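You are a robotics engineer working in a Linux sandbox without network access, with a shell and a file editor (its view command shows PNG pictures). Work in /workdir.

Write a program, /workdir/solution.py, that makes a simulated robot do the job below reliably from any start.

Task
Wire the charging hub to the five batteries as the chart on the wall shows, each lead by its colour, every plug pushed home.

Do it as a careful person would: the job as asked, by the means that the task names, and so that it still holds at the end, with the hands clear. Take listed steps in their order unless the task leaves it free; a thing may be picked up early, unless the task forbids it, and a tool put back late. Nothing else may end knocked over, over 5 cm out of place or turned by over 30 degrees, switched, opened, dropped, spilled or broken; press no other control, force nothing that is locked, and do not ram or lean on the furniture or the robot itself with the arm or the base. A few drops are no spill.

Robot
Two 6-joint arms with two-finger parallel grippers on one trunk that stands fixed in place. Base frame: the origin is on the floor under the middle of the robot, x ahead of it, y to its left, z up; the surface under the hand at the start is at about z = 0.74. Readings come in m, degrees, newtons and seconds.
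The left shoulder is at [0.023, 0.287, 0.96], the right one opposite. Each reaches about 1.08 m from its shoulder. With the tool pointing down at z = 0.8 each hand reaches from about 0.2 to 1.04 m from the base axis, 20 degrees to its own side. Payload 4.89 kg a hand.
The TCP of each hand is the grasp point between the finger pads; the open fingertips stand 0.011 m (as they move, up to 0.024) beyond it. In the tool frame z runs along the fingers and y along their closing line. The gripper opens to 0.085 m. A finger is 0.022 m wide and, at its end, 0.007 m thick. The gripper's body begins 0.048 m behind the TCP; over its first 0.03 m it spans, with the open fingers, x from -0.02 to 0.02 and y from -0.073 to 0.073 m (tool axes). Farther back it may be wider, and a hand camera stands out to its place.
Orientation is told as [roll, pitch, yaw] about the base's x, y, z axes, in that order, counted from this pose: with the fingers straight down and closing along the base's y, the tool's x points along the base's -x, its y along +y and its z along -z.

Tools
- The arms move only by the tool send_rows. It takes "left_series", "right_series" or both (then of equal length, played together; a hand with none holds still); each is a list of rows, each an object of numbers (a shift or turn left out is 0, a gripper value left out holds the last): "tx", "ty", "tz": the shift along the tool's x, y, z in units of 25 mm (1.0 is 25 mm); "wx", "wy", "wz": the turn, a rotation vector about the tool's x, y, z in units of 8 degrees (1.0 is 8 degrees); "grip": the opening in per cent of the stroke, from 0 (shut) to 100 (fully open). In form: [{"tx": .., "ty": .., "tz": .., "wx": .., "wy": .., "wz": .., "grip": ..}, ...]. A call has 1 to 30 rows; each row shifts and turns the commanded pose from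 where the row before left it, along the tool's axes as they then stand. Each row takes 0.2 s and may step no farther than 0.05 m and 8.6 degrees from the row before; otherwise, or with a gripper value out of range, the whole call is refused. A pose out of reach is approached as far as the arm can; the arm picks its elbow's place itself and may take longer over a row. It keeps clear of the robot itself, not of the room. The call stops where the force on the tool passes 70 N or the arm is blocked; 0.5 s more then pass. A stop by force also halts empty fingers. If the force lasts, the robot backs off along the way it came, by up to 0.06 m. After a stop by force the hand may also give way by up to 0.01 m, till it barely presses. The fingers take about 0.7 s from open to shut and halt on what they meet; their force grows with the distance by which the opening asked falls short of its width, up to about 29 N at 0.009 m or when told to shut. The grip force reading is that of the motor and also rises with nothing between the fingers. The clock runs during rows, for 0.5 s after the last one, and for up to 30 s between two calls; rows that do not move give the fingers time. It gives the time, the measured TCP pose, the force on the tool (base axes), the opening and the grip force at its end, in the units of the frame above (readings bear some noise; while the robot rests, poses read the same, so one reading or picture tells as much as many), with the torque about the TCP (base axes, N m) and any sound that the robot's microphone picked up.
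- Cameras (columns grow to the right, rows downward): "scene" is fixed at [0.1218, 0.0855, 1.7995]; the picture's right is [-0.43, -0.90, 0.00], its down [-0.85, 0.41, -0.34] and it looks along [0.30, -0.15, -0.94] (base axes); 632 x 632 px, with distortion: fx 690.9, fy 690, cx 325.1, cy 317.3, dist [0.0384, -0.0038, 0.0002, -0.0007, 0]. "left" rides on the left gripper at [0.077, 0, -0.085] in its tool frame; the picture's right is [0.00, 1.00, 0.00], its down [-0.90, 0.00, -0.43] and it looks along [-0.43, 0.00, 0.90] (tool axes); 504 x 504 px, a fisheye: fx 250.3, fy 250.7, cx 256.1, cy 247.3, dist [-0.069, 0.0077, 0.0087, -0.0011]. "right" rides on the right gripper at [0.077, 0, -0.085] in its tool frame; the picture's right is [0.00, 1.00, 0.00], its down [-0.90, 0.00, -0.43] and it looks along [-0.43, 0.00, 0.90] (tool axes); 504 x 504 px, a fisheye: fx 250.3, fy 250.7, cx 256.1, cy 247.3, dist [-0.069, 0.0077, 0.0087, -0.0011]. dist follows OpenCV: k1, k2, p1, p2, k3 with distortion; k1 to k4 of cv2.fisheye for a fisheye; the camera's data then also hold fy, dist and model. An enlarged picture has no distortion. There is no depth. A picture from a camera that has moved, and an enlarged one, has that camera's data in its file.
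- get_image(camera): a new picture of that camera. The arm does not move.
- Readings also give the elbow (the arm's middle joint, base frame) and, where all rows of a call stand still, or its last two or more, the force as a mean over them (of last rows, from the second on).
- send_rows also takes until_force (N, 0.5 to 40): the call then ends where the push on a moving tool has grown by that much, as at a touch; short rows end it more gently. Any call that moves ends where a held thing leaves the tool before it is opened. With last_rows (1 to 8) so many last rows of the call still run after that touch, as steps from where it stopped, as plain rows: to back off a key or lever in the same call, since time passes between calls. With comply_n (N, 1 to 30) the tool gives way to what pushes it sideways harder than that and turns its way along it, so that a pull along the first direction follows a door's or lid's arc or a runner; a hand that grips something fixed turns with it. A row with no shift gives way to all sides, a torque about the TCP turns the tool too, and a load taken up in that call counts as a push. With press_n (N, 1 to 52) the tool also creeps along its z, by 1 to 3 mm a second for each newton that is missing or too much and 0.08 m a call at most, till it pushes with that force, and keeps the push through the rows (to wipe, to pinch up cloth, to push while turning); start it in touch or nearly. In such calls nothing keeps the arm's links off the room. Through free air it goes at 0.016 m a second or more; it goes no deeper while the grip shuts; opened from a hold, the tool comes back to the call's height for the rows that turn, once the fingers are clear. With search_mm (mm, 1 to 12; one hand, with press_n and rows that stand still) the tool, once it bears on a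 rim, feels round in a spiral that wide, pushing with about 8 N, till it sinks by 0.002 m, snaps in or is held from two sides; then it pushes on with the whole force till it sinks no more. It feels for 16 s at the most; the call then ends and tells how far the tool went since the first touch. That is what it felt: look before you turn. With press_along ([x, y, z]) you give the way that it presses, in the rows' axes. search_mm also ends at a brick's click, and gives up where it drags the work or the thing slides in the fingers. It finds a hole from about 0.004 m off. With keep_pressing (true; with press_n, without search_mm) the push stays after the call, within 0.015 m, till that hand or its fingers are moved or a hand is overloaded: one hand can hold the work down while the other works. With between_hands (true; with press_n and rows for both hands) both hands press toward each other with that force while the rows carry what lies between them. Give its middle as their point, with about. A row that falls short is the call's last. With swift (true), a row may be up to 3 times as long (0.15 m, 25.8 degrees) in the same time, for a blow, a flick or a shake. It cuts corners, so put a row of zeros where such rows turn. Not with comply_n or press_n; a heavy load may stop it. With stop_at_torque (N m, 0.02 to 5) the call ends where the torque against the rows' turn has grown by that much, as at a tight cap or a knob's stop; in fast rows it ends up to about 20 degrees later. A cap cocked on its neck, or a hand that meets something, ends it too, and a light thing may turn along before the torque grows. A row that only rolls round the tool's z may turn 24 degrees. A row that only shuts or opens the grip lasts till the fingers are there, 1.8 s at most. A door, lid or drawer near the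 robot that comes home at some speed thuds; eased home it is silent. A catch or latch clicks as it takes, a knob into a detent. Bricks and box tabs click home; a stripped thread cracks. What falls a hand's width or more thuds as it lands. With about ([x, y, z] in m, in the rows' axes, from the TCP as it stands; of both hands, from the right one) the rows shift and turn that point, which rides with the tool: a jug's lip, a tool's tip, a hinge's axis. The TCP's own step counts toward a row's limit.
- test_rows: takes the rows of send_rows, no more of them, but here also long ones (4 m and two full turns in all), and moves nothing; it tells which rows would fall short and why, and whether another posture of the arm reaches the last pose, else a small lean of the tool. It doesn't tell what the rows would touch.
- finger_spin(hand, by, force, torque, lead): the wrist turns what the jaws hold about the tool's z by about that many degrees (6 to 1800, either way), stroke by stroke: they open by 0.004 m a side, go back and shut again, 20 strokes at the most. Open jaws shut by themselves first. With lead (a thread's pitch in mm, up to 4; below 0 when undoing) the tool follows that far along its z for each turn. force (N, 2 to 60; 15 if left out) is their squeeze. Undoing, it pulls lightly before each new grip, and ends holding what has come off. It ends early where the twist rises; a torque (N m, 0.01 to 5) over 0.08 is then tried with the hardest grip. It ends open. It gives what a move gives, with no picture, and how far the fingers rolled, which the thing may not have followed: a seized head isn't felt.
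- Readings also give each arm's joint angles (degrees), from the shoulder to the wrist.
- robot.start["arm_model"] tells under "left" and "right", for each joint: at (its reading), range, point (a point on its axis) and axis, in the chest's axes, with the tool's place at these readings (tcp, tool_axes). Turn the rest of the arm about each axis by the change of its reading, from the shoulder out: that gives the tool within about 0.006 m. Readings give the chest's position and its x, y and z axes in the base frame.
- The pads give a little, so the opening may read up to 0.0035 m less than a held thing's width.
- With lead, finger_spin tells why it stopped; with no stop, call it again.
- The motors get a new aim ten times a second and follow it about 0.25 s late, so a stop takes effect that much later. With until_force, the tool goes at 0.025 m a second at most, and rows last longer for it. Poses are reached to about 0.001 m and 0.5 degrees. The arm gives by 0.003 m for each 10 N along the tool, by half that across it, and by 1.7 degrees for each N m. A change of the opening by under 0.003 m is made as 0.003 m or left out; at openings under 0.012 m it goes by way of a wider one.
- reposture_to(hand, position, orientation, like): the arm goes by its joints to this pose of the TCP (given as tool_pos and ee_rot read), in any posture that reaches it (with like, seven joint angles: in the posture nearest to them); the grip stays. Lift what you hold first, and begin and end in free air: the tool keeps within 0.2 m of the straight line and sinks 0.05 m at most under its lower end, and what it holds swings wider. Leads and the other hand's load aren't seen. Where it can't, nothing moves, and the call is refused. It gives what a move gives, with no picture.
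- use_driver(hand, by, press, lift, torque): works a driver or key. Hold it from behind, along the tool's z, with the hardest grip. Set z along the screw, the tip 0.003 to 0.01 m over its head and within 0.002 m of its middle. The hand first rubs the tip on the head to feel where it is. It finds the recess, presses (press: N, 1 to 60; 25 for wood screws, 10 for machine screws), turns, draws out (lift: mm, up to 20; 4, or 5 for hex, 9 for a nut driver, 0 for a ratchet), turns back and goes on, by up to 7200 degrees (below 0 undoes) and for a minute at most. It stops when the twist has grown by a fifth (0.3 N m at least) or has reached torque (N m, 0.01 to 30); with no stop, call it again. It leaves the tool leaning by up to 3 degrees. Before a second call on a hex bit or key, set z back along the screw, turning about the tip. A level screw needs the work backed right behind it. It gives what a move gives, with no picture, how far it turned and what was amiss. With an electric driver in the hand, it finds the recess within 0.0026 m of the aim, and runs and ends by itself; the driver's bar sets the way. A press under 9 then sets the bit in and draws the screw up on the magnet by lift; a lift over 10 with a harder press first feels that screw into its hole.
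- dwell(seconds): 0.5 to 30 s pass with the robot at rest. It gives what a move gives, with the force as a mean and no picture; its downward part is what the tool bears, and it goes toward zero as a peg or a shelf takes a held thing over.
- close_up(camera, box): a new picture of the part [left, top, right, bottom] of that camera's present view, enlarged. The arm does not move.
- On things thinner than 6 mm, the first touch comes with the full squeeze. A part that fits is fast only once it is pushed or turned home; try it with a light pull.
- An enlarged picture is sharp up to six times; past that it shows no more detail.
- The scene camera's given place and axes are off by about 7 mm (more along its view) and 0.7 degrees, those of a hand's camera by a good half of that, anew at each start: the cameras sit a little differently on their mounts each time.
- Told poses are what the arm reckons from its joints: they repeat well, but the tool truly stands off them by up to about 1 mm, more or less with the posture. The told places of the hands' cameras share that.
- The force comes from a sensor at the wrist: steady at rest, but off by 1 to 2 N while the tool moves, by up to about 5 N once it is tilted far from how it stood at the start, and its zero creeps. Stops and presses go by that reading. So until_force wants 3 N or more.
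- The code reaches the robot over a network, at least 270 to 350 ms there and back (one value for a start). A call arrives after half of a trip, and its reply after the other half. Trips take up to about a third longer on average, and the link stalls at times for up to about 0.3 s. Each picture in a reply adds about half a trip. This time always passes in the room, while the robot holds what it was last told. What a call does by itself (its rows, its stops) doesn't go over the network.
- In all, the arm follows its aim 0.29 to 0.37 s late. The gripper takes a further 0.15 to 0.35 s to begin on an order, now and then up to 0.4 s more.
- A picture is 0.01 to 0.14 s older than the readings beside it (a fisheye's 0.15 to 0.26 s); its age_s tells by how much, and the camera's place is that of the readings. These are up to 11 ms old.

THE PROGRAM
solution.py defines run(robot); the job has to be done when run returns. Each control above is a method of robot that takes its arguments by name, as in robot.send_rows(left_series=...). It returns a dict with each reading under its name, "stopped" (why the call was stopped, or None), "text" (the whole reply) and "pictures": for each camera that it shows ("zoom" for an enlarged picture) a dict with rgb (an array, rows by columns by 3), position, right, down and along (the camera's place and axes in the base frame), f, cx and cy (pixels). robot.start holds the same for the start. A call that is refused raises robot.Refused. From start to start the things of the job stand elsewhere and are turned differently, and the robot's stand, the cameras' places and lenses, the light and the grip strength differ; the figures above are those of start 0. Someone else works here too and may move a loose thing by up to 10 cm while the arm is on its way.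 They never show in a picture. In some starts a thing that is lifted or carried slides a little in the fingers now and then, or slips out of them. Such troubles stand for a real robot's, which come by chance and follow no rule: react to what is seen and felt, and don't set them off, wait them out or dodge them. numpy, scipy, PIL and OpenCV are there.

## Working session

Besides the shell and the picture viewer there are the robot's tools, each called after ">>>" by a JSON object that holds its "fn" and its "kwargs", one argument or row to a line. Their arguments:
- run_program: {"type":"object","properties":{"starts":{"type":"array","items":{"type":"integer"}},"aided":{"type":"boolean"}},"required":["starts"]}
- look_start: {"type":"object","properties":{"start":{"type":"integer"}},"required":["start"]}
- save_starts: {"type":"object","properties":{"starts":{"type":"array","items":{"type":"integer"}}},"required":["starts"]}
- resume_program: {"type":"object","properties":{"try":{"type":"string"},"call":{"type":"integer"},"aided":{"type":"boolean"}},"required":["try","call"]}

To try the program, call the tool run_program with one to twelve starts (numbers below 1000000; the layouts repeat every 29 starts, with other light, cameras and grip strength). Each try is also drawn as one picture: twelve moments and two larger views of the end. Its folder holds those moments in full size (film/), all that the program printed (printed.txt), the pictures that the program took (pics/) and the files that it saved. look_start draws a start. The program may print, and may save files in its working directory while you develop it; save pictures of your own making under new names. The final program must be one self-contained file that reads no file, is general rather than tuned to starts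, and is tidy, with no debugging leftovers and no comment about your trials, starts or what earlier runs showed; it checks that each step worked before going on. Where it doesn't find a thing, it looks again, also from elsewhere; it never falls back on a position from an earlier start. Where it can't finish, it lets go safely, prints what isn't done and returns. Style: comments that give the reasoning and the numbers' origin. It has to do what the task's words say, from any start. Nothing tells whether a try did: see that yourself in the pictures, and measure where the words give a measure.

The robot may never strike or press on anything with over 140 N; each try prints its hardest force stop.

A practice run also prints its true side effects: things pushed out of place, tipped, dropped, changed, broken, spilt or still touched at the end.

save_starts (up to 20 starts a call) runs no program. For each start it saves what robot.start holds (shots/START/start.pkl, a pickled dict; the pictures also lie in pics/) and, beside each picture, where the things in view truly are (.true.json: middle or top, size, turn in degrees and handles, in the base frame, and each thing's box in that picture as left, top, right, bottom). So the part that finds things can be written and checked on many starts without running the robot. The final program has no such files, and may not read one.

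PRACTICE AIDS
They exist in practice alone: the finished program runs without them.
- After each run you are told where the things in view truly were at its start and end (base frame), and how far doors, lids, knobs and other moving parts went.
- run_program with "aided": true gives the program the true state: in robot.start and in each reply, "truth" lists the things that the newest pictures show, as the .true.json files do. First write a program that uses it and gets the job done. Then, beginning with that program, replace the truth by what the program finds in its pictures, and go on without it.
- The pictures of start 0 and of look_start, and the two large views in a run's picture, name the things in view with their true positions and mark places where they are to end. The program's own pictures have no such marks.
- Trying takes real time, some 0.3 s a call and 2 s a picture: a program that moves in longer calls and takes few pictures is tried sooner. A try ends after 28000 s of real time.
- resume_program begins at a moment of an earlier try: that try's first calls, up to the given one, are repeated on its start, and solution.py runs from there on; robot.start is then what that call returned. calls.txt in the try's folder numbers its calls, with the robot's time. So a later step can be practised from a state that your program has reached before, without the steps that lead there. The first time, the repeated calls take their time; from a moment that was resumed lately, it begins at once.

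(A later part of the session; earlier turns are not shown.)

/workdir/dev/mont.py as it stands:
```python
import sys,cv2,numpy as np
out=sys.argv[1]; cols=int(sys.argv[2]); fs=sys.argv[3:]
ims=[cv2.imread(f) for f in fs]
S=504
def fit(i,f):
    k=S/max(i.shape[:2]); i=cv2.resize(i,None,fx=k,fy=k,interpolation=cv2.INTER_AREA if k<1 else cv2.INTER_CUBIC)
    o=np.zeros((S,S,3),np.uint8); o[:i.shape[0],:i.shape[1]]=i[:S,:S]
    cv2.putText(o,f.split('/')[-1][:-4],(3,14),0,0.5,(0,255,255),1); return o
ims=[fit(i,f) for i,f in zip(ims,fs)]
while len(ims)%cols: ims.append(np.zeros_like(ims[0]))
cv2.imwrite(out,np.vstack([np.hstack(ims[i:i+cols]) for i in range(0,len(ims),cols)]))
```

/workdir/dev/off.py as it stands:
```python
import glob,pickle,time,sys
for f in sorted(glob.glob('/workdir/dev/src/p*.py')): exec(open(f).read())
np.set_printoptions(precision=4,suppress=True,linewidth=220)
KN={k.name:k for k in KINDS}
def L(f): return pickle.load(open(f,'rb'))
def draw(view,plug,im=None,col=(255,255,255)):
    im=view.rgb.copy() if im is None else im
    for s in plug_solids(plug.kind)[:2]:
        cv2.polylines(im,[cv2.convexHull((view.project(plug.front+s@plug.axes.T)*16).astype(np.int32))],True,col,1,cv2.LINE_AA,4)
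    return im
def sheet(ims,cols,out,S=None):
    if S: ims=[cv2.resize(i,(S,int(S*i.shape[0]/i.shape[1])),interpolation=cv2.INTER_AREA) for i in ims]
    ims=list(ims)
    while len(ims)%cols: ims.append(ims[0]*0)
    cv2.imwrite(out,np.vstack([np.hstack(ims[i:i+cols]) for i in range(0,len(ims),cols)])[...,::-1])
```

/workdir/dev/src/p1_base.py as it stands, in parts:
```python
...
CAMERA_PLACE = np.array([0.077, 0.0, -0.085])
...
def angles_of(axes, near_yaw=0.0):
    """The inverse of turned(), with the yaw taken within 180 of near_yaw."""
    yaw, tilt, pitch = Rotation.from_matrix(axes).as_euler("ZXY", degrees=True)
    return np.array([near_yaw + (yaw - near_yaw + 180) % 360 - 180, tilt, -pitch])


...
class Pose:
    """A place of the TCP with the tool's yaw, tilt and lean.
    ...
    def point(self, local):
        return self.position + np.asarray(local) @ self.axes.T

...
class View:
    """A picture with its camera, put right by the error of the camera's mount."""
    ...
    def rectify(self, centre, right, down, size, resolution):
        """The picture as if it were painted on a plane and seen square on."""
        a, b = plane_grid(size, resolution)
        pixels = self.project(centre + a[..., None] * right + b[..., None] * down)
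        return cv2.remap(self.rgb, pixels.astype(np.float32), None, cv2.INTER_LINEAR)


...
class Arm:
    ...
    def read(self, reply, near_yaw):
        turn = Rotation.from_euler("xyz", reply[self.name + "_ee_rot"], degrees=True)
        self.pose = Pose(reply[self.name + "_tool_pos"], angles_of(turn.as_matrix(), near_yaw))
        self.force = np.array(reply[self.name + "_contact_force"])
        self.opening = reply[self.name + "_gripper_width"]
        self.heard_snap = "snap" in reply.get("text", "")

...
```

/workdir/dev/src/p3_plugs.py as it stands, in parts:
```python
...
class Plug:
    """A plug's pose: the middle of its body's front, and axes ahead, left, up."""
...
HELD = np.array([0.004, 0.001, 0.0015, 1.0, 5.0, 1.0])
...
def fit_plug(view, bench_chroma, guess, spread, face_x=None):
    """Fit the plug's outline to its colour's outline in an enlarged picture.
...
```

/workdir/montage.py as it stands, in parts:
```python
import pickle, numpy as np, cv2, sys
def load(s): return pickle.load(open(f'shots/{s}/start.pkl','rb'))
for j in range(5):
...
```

```bash
cd /workdir && R=runs/011_start6; ls $R | tr '\n' ' ' | cut -c1-1500; python dev/mont.py v/a.png 3 $R/v048*.jpg $R/v049*.jpg $R/v055*.jpg $R/v053*.jpg $R/v054*.jpg $R/v078*.jpg
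```

```text
calls.txt film film.png log.txt pics printed.txt solution.py v001_look_left.jpg v001_look_left.pkl v002_look_right.jpg v002_look_right.pkl v003_view_rows.jpg v003_view_rows.pkl v004_view_rows.jpg v004_view_rows.pkl v005_view_rows.jpg v005_view_rows.pkl v006_view_rows.jpg v006_view_rows.pkl v007_view_rows.jpg v007_view_rows.pkl v008_view_rows.jpg v008_view_rows.pkl v009_view_rows.jpg v009_view_rows.pkl v010_view_rows.jpg v010_view_rows.pkl v011_view_rows.jpg v011_view_rows.pkl v012_view_rows.jpg v012_view_rows.pkl v013_view_rows.jpg v013_view_rows.pkl v014_view_rows.jpg v014_view_rows.pkl v015_look_left.jpg v015_look_left.pkl v016_look_right.jpg v016_look_right.pkl v017_find_chart.jpg v017_find_chart.pkl v018_look_left.jpg v018_look_left.pkl v019_look_right.jpg v019_look_right.pkl v020_examine.jpg v020_examine.pkl v021_plug_in.jpg v021_plug_in.pkl v022_plug_in.jpg v022_plug_in.pkl v023_plug_in.jpg v023_plug_in.pkl v024_plug_in.jpg v024_plug_in.pkl v025_plug_in.jpg v025_plug_in.pkl v026_plug_in.jpg v026_plug_in.pkl v027_plug_in.jpg v027_plug_in.pkl v028_look_left.jpg v028_look_left.pkl v029_look_right.jpg v029_look_right.pkl v030_examine.jpg v030_examine.pkl v031_plug_in.jpg v031_plug_in.pkl v032_look_left.jpg v032_look_left.pkl v033_look_right.jpg v033_look_right.pkl v034_examine.jpg v034_examine.pkl v035_plug_in.jpg v035_plug_in.pkl v036_look_left.jpg v036_look_left.pkl v037_look_right.jpg v037_look_right.pkl v038_examine.jpg v038_examine.pkl v039_plug_in.jpg v039_plug_in.pkl
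```

View /workdir/v/a.png

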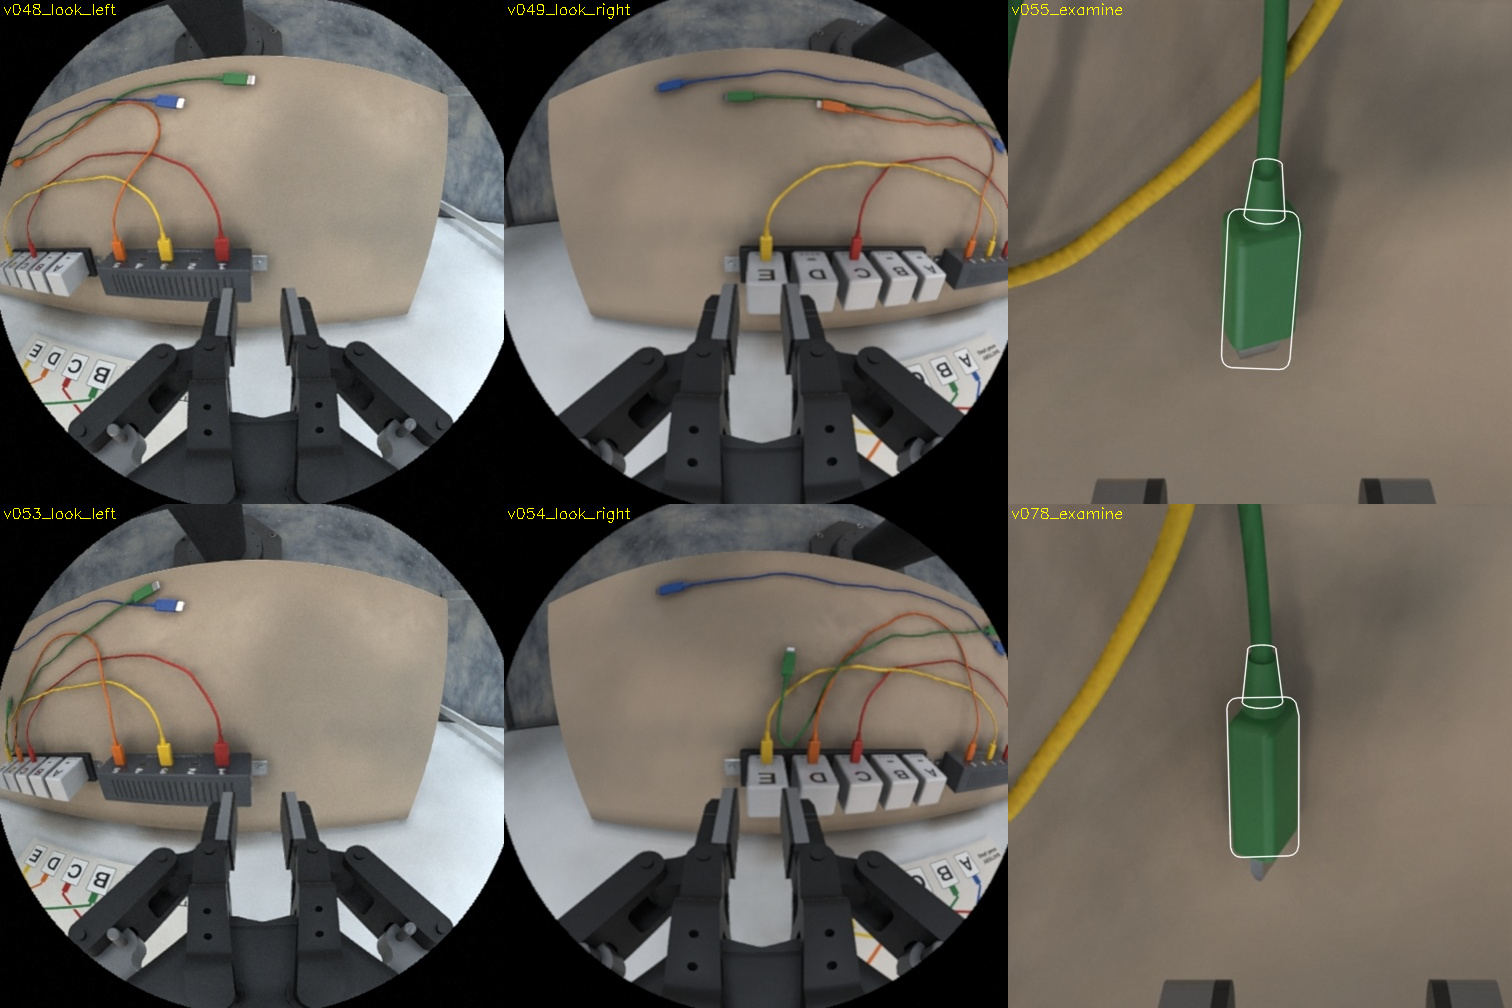

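```bash
cd /workdir && cat > /tmp/t1.py <<'E'
exec(open('/workdir/dev/off.py').read())
ims=[]
for f in sorted(glob.glob('runs/011_start*/v*_plug_in.pkl')):
    d=L(f); v=View(d['picture'],d['err']); c,k,fr,ax=d['guess']; g=Plug(c,KN[k],fr,ax)
    t=d['truth'][f'{c} {k} plug']; out=[]
    for roll in (1,8):
        sp=HELD.copy(); sp[3]=roll
        p,s=fit_plug(v,d['chroma'],g,sp,d['face_x'])
        out.append(f"{np.round(angles_of(p.axes),1)} {s:.2f} {np.round(((p.tip+p.tail)/2-t['centre'])*1000,1)}")
    print(f[9:22],c,k,np.round(d['pose'][1],1),' | '.join(out),t['tilt'],round((t['foot_top_z'][1]-t['foot_top_z'][0])*1000))
    if any(n in f for n in('6/v021','6/v022','6/v026','6/v066','6/v098','6/v031','0/v029','0/v070')): ims.append(draw(v,p))
sheet(ims,4,'v/a.png',500)
print(t)
E
python /tmp/t1.py
```

```text
start0/v021_p green wide [ 0.2 -0.1  0.1] [0.6 0.1 1.3] 0.91 [ 1.   0.3 -1.2] | [0.6 0.5 1.3] 0.91 [ 1.   0.3 -1.2] 90 9
start0/v025_p yellow wide [0.1 0.  0.4] [0.7 0.2 0.8] 0.80 [ 1.1  1.1 -1.5] | [0.7 0.5 0.8] 0.80 [ 1.1  1.1 -1.5] 90 9
start0/v029_p yellow small [-0.1  0.  -0.2] [-0.2 -0.1  0.9] 0.85 [ 2.1  0.6 -3. ] | [-0.3 -0.6  0.8] 0.86 [ 2.1  0.6 -3. ] 90 9
start0/v030_p yellow small [ 0.  -0.1 -2.7] [ 0.1 -0.4 -0.6] 0.88 [ 0.4  0.4 -0.8] | [ 0.  -1.4 -0.7] 0.88 [ 0.4  0.4 -0.8] 89 10
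start0/v034_p green small [-0.1 -0.1 -0.1] [-0.4 -0.4  1. ] 0.82 [ 1.4  0.2 -1.6] | [-0.5 -1.5  0.8] 0.82 [ 1.4  0.2 -1.5] 90 9
start0/v038_p red small [-0.4  0.  -0.4] [-0.5 -0.7 -0.5] 0.80 [ 0.8  0.5 -1.8] | [-0.6 -3.5 -1. ] 0.82 [ 0.7  0.4 -1.6] 90 11
start0/v042_p red wide [ 0.2 -0.1  0.5] [ 0.8 -0.1  1.6] 0.90 [ 1.1  0.6 -1.1] | [ 0.8 -0.1  1.6] 0.90 [ 1.1  0.6 -1.1] 90 9
start0/v046_p blue wide [0.1 0.  0.2] [ 0.2 -0.1  1.5] 0.79 [ 1.4  1.  -1.3] | [ 0.2 -0.2  1.5] 0.79 [ 1.5  1.  -1.3] 90 9
start0/v050_p blue small [-0.4 -0.1 -0.5] [-1.   0.5 -1.6] 0.79 [ 0.7 -0.5 -0.6] | [-0.9  3.4 -1.5] 0.75 [ 0.7 -0.4 -0.6] 89 11
start0/v054_p orange wide [ 0.1  0.  -0.2] [ 0.8 -1.1  0.2] 0.90 [ 0.5  0.8 -1.7] | [ 0.7 -4.  -0.1] 0.90 [ 0.5  0.8 -1.6] 90 11
start0/v070_p orange small [-0.3  0.   6.6] [-0.3 -0.2  1.1] 0.85 [ 2.7  0.3 -2.9] | [-0.4 -0.7  1.1] 0.85 [ 2.7  0.3 -2.9] 90 10
start6/v021_p red small [-0.6  0.1  0.2] [ 0.  -0.8 -1.4] 0.66 [ 0.1  0.3 -0.5] | [-0.1 -6.  -0.9] 0.73 [ 0.2  0.2 -0.9] 90 12
start6/v022_p red small [-1.2  1.   1.3] [ 0.2 -0.6 -1.5] 0.75 [-0.9  0.5  0.3] | [ 0.3 -8.  -1. ] 0.79 [-0.8  0.5 -0.1] 91 13
start6/v023_p red small [-1.5  1.7  2.4] [-0.2 -0.6 -0.9] 0.72 [-0.8  0.6  0.3] | [-0.1 -7.  -0.5] 0.78 [-0.8  0.5 -0. ] 92 14
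start6/v024_p red small [-1.5  2.4  3.1] [-0.4 -0.4  0.6] 0.73 [-0.1  0.3 -1.1] | [-0.6 -6.4  1.6] 0.79 [-0.   0.3 -1.4] 93 14
start6/v025_p red small [-1.3  2.8  1.2] [-0.5 -0.7 -0.4] 0.70 [-1.4  0.4  0.9] | [-0.5 -2.6 -0.5] 0.72 [-1.4  0.3  0.9] 93 13
start6/v026_p red small [-1.5  3.3  1.1] [-1.  -0.4  0.6] 0.82 [-1.7  0.3  1.3] | [-1.1 -1.   0.6] 0.82 [-1.7  0.3  1.3] 95 13
start6/v027_p red small [-0.7  3.6  0.3] [-0.4 -0.2  2.4] 0.81 [-0.  -0.1 -1.6] | [-0.4 -0.4  2.2] 0.81 [-0.  -0.1 -1.6] 94 12
start6/v031_p red small [-0.2  0.   0.4] [-0.8 -0.2  0.3] 0.73 [ 0.6 -0.6 -1.7] | [-0.8 -0.8  0.2] 0.73 [ 0.6 -0.6 -1.7] 90 10
start6/v035_p red wide [-0.1  0.1  0. ] [ 0.1 -0.1  0.7] 0.83 [ 0.6  1.2 -0.8] | [ 0.1 -0.3  0.7] 0.83 [ 0.6  1.2 -0.8] 90 9
start6/v039_p yellow wide [ 0.3 -0.1  0.3] [ 0.7 -0.4  1.8] 0.81 [ 1.7  1.3 -1.6] | [ 0.6 -0.8  1.8] 0.81 [ 1.6  1.3 -1.6] 90 9
start6/v043_p yellow small [-0.4 -0.1  0.4] [-0.7 -0.3  1.9] 0.86 [ 0.5 -0.5 -2.6] | [-0.8 -1.   1.8] 0.86 [ 0.4 -0.6 -2.5] 90 10
start6/v047_p orange wide [ 0.1 -0.1  0.1] [ 0.9 -0.3  2.2] 0.82 [ 2.2  0.4 -1.3] | [ 0.8 -0.7  2.2] 0.82 [ 2.2  0.4 -1.3] 90 9
start6/v051_p orange small [-0.2  0.2  1.5] [0.3 0.1 0.2] 0.75 [-0.4  0.  -0.9] | [ 0.2 -0.2  0.1] 0.75 [-0.5  0.  -0.9] 91 10
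start6/v052_p orange small [-1.1  0.2  0.9] [-0.1  0.1 -4.3] 0.74 [-1.7  0.1  0.3] | [-0.1 -0.3 -4.2] 0.74 [-1.7  0.1  0.3] 88 12
start6/v062_p blue wide [0.  0.  1.3] [ 0.6 -0.   1.7] 0.80 [ 1.  1. -0.] | [ 0.6 -0.1  1.7] 0.80 [ 1.  1. -0.] 91 10
start6/v066_p blue small [-0.5  0.2  0.4] [-0.9  0.6 -0.8] 0.67 [-0.  -0.1 -0.9] | [-0.8  3.3 -0.4] 0.67 [ 0. -0. -1.] 90 10
start6/v067_p blue small [ 0.1 -0.6  0.6] [-0.2  0.2 -0.6] 0.72 [-0.9  0.6 -0.2] | [-0.1  2.4 -0.7] 0.71 [-1.   0.7 -0.2] 91 11
start6/v068_p blue small [ 0.1 -0.8  0.7] [-0.1  0.2  2. ] 0.73 [ 0.7  0.3 -1.6] | [-0.   1.   2.1] 0.73 [ 0.7  0.3 -1.6] 92 12
start6/v069_p blue small [-0.2 -0.9 -2. ] [-0.2  0.2  0.1] 0.74 [ 0.7  0.1 -1.9] | [-0.2  0.4  0.1] 0.74 [ 0.7  0.1 -1.9] 89 10
start6/v073_p green wide [-0.  -0.3  0.2] [ 0.5 -0.5  1.3] 0.79 [ 1.3  0.3 -0.2] | [ 0.5 -0.7  1.3] 0.79 [ 1.3  0.3 -0.2] 90 9
start6/v082_p green small [-0.4 -0.2 12.2] [ 0.3 -1.1 -1.3] 0.67 [ 1.9 -0.1 -1.8] | [ -0.2 -13.   -0.1] 0.86 [ 2.1 -0.2 -2.5] 89 12
start6/v098_p green wide [0.1 0.  2.7] [ 0.6  1.1 -0.4] 0.78 [ 0.9  0.5 -0.2] | [ 0.7  4.5 -0.4] 0.75 [ 1.1  0.5 -0.4] 89 12
start6/v099_p green wide [-0.4 -0.8  1.4] [ 0.2  1.2 -3. ] 0.82 [-1.6  1.1  2.7] | [ 0.2  3.2 -3.3] 0.82 [-1.7  1.2  2.8] 88 12
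start6/v100_p green wide [-0.5 -1.9  3.6] [ 0.4  0.4 -0.5] 0.78 [-1.9  1.3  3.8] | [ 0.5  1.1 -0.5] 0.76 [-1.9  1.3  3.8] 91 11
{'name': 'green wide plug', 'centre': [0.52, -0.043, 0.775], 'size': [0.017, 0.009, 0.049], 'yaw': -90.0, 'tilt': 91, 'foot_top_z': [0.77, 0.781]}
```

View /workdir/v/a.png

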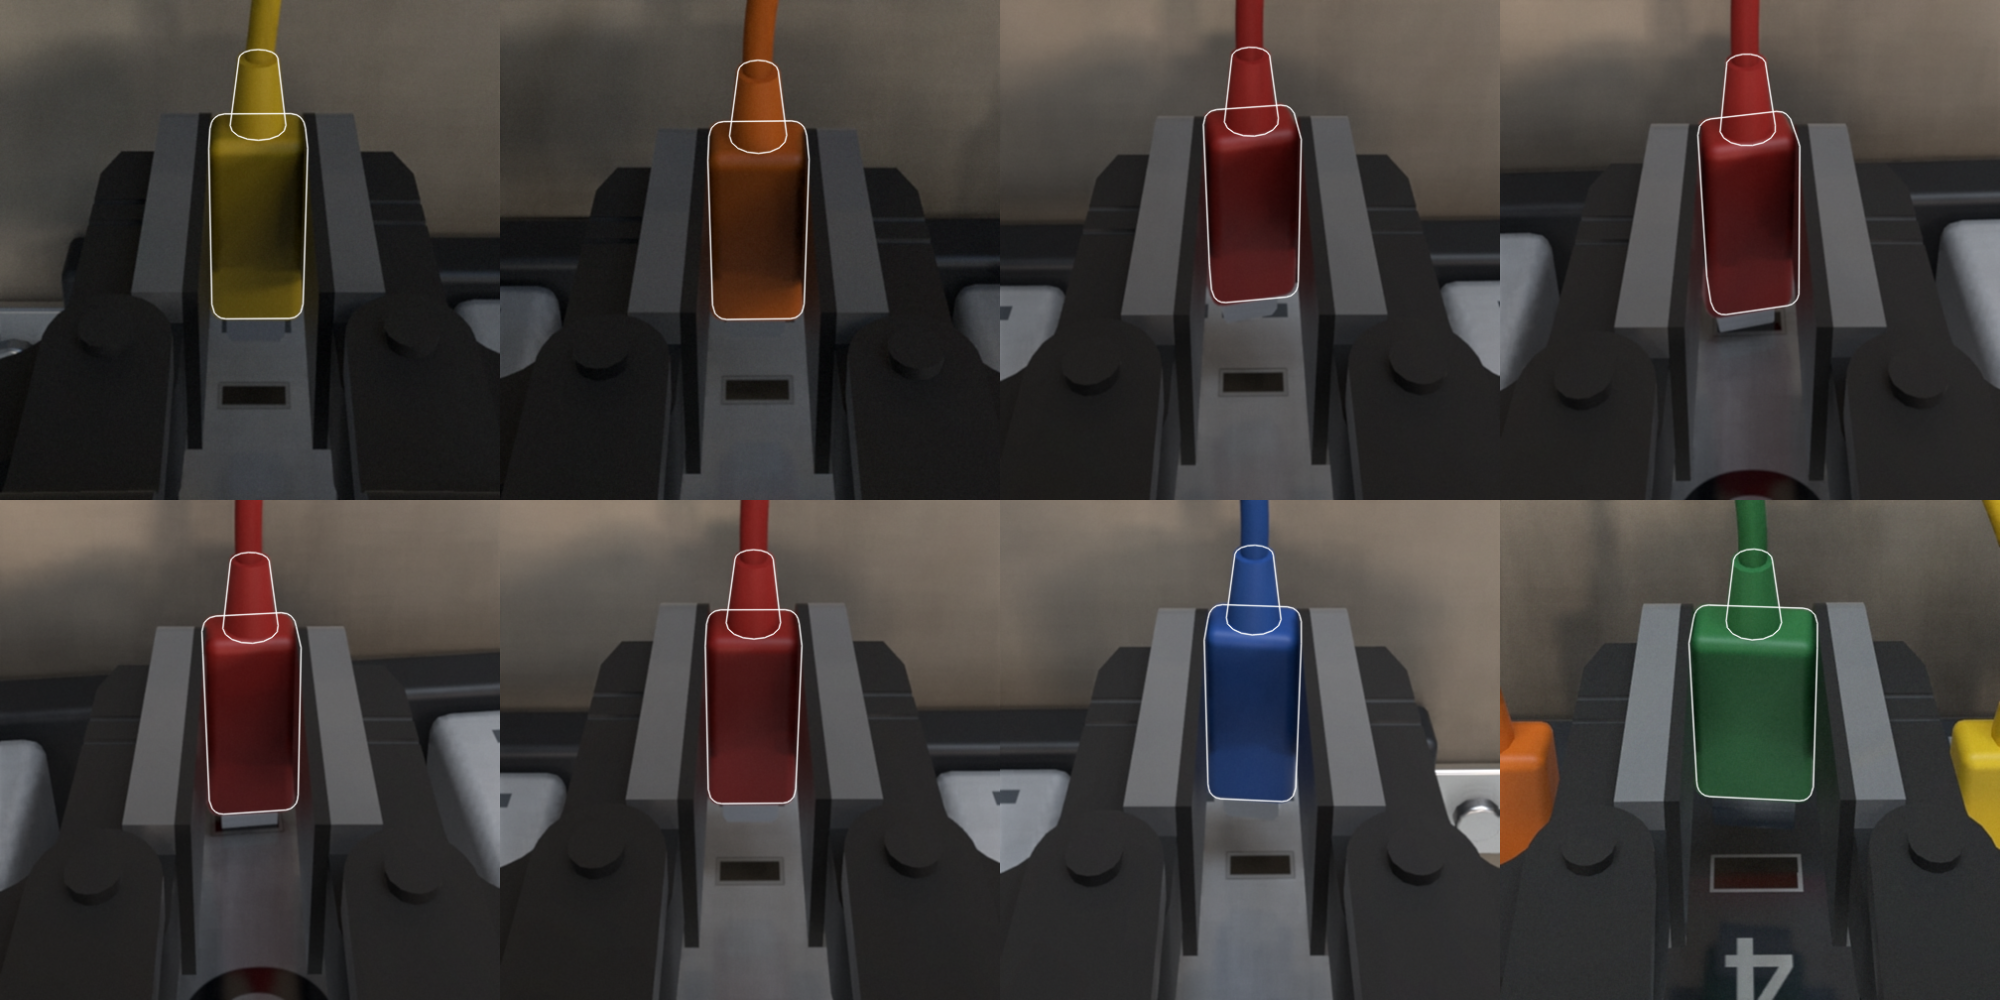

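```bash
cd /workdir && cat > /tmp/t2.py <<'E'
exec(open('/workdir/dev/off.py').read())
for f in sorted(glob.glob('runs/011_start*/v*_plug_in.pkl')):
    d=L(f); P=Pose(*d['pose']); p=d['picture']
    if d['face_x'] is None: print(f[9:22],np.round((p['position']-P.point(CAMERA_PLACE))*1000,2),p.get('age_s'))
print(p.keys())
E
python /tmp/t2.py; sed -n 80,104p runs/011_start0/calls.txt | cut -c1-250; python dev/mont.py v/a.png 3 runs/011_start0/v072*.jpg runs/011_start0/v077*.jpg runs/011_start6/v104*.jpg runs/011_start6/v108*.jpg runs/011_start0/v060*.jpg runs/011_start0/v063*.jpg
```

```text
start0/v021_p [0.05 0.52 0.43] 0.192
start0/v025_p [0.09 0.54 0.44] 0.187
start0/v029_p [ 1.   -0.13 -1.07] 0.183
start0/v034_p [ 1.25 -0.38 -1.13] 0.167
start0/v038_p [ 1.2  -0.03 -1.04] 0.165
start0/v042_p [0.24 0.42 0.48] 0.188
start0/v046_p [ 0.4   0.53 -0.13] 0.186
start0/v050_p [ 1.25 -0.48 -0.97] 0.191
start0/v054_p [0.   0.33 0.63] 0.19
start0/v070_p [ 0.66 -0.05 -0.99] 0.165
start6/v021_p [-1.01  0.14 -0.83] 0.159
start6/v031_p [-1.11 -0.17 -1.16] 0.166
start6/v035_p [ 0.6  -0.59  0.7 ] 0.16
start6/v039_p [ 0.34 -0.44  0.5 ] 0.176
start6/v043_p [-1.31  0.21 -1.16] 0.166
start6/v047_p [ 0.45 -0.91  0.63] 0.16
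start6/v051_p [-1.3   0.42 -1.35] 0.163
start6/v062_p [ 0.51 -0.9   0.97] 0.179
start6/v066_p [-1.11 -0.58 -1.16] 0.164
start6/v073_p [ 0.4  -0.95  0.87] 0.182
start6/v082_p [-0.68 -0.35 -1.01] 0.17
start6/v098_p [ 0.42 -0.56  0.72] 0.165
dict_keys(['position', 'right', 'down', 'along', 'f', 'cx', 'cy', 'age_s', 'rgb'])
80 128.4 s send_rows
81 130.2 s send_rows
82 131.7 s send_rows
83 132.0 s test_rows
84 133.3 s send_rows
85 137.1 s send_rows
86 140.8 s send_rows
87 141.1 s close_up
88 142.6 s send_rows
89 143.7 s send_rows
90 144.8 s send_rows
91 147.2 s send_rows
92 149.4 s send_rows
93 152.9 s send_rows
94 153.3 s close_up
95 155.2 s send_rows
96 156.3 s send_rows
97 157.5 s send_rows
98 158.6 s send_rows
99 160.9 s send_rows
100 163.9 s send_rows
101 166.8 s send_rows
102 168.7 s send_rows
103 170.3 s send_rows
104 172.0 s send_rows
```

View /workdir/v/a.png

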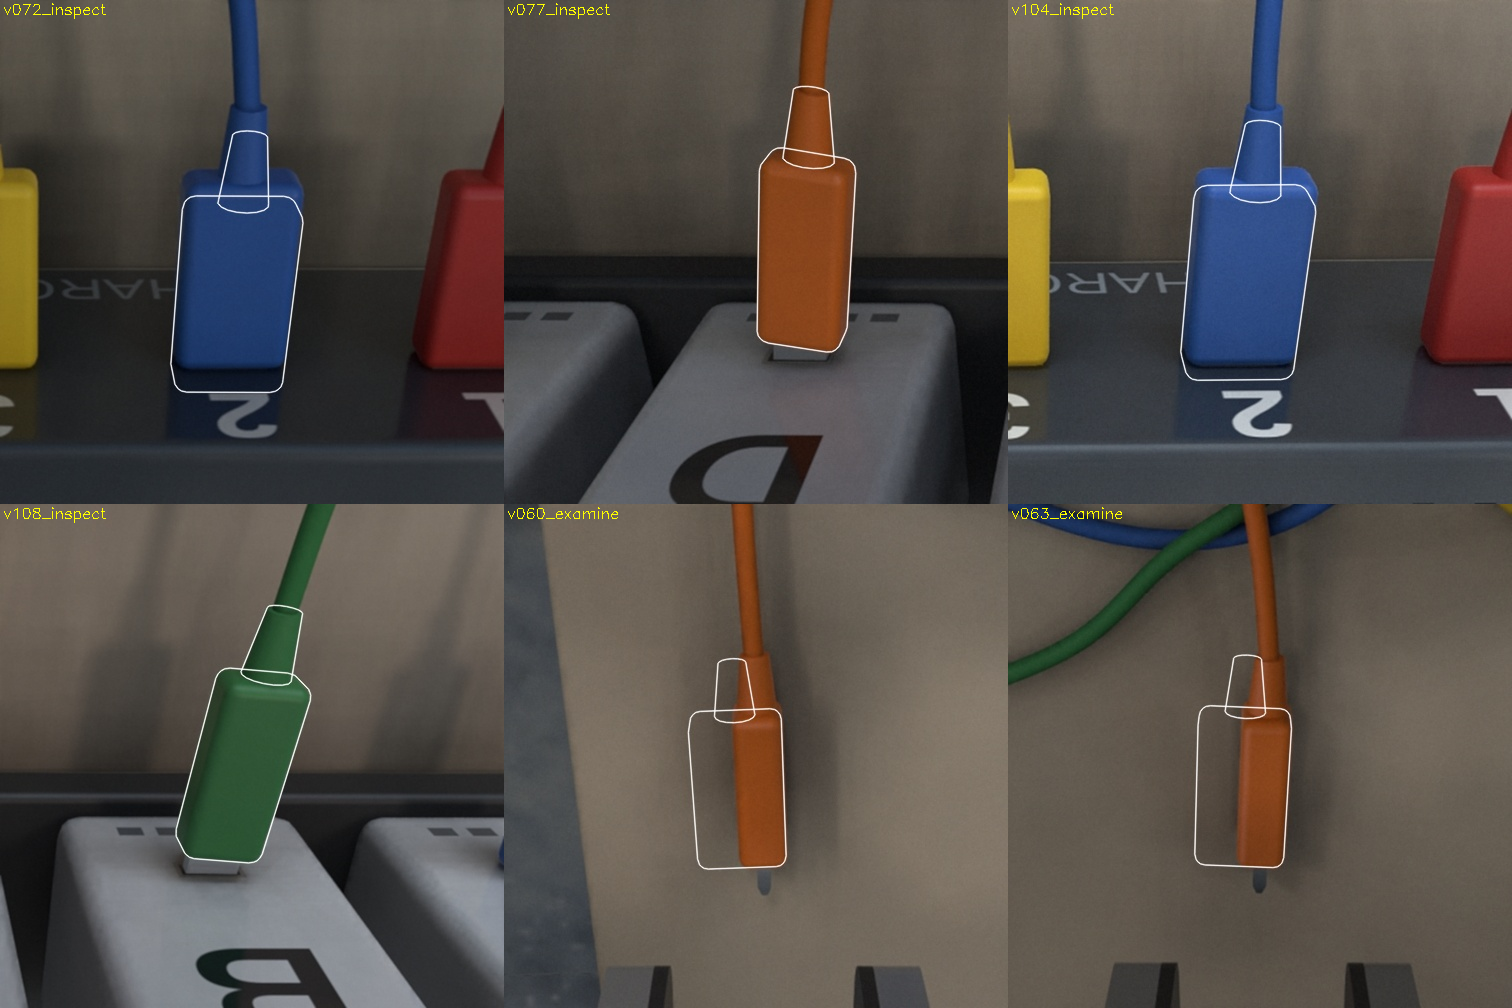

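```bash
cd /workdir && ls shots | tr '\n' ' '; ls shots/3 shots/3/pics; cat > /tmp/t3.py <<'E'
exec(open('/workdir/dev/off.py').read())
S=L('dev/stations.pkl'); print(type(S), list(S.items())[:2] if isinstance(S,dict) else S[:2])
ims=[]
for s in (1,2,3,4,5,7,8,9,10,11,18,23):
    st=L(f'shots/{s}/start.pkl'); h=[]
    for a in('left','right'):
        v=View(st['pictures'][a],np.zeros(6))
        h.append(v.rectify(np.array([0.42,-0.1,0.745]),-Y,-X,(1.2,0.46),0.0015))
    c=h[0].shape[1]//2-60
    im=np.hstack([h[0][:,:c],h[1][:,c:]]).copy(); cv2.putText(im,str(s),(5,20),0,0.7,(255,255,0),2); ims.append(im)
sheet(ims,2,'v/a.png')
E
python /tmp/t3.py
```

```text
0 1 10 11 12 13 14 15 16 17 18 19 2 20 21 22 23 24 25 26 27 28 3 4 5 6 7 8 9 shots/3:
pics
start.pkl

shots/3/pics:
000_left.json
000_left.png
000_left.true.json
000_right.json
000_right.png
000_right.true.json
000_scene.json
000_scene.png
000_scene.true.json
<class 'dict'> [(0, (np.float64(0.4905), np.float64(0.092))), (1, (np.float64(0.5895), np.float64(0.05099999999999999)))]
```

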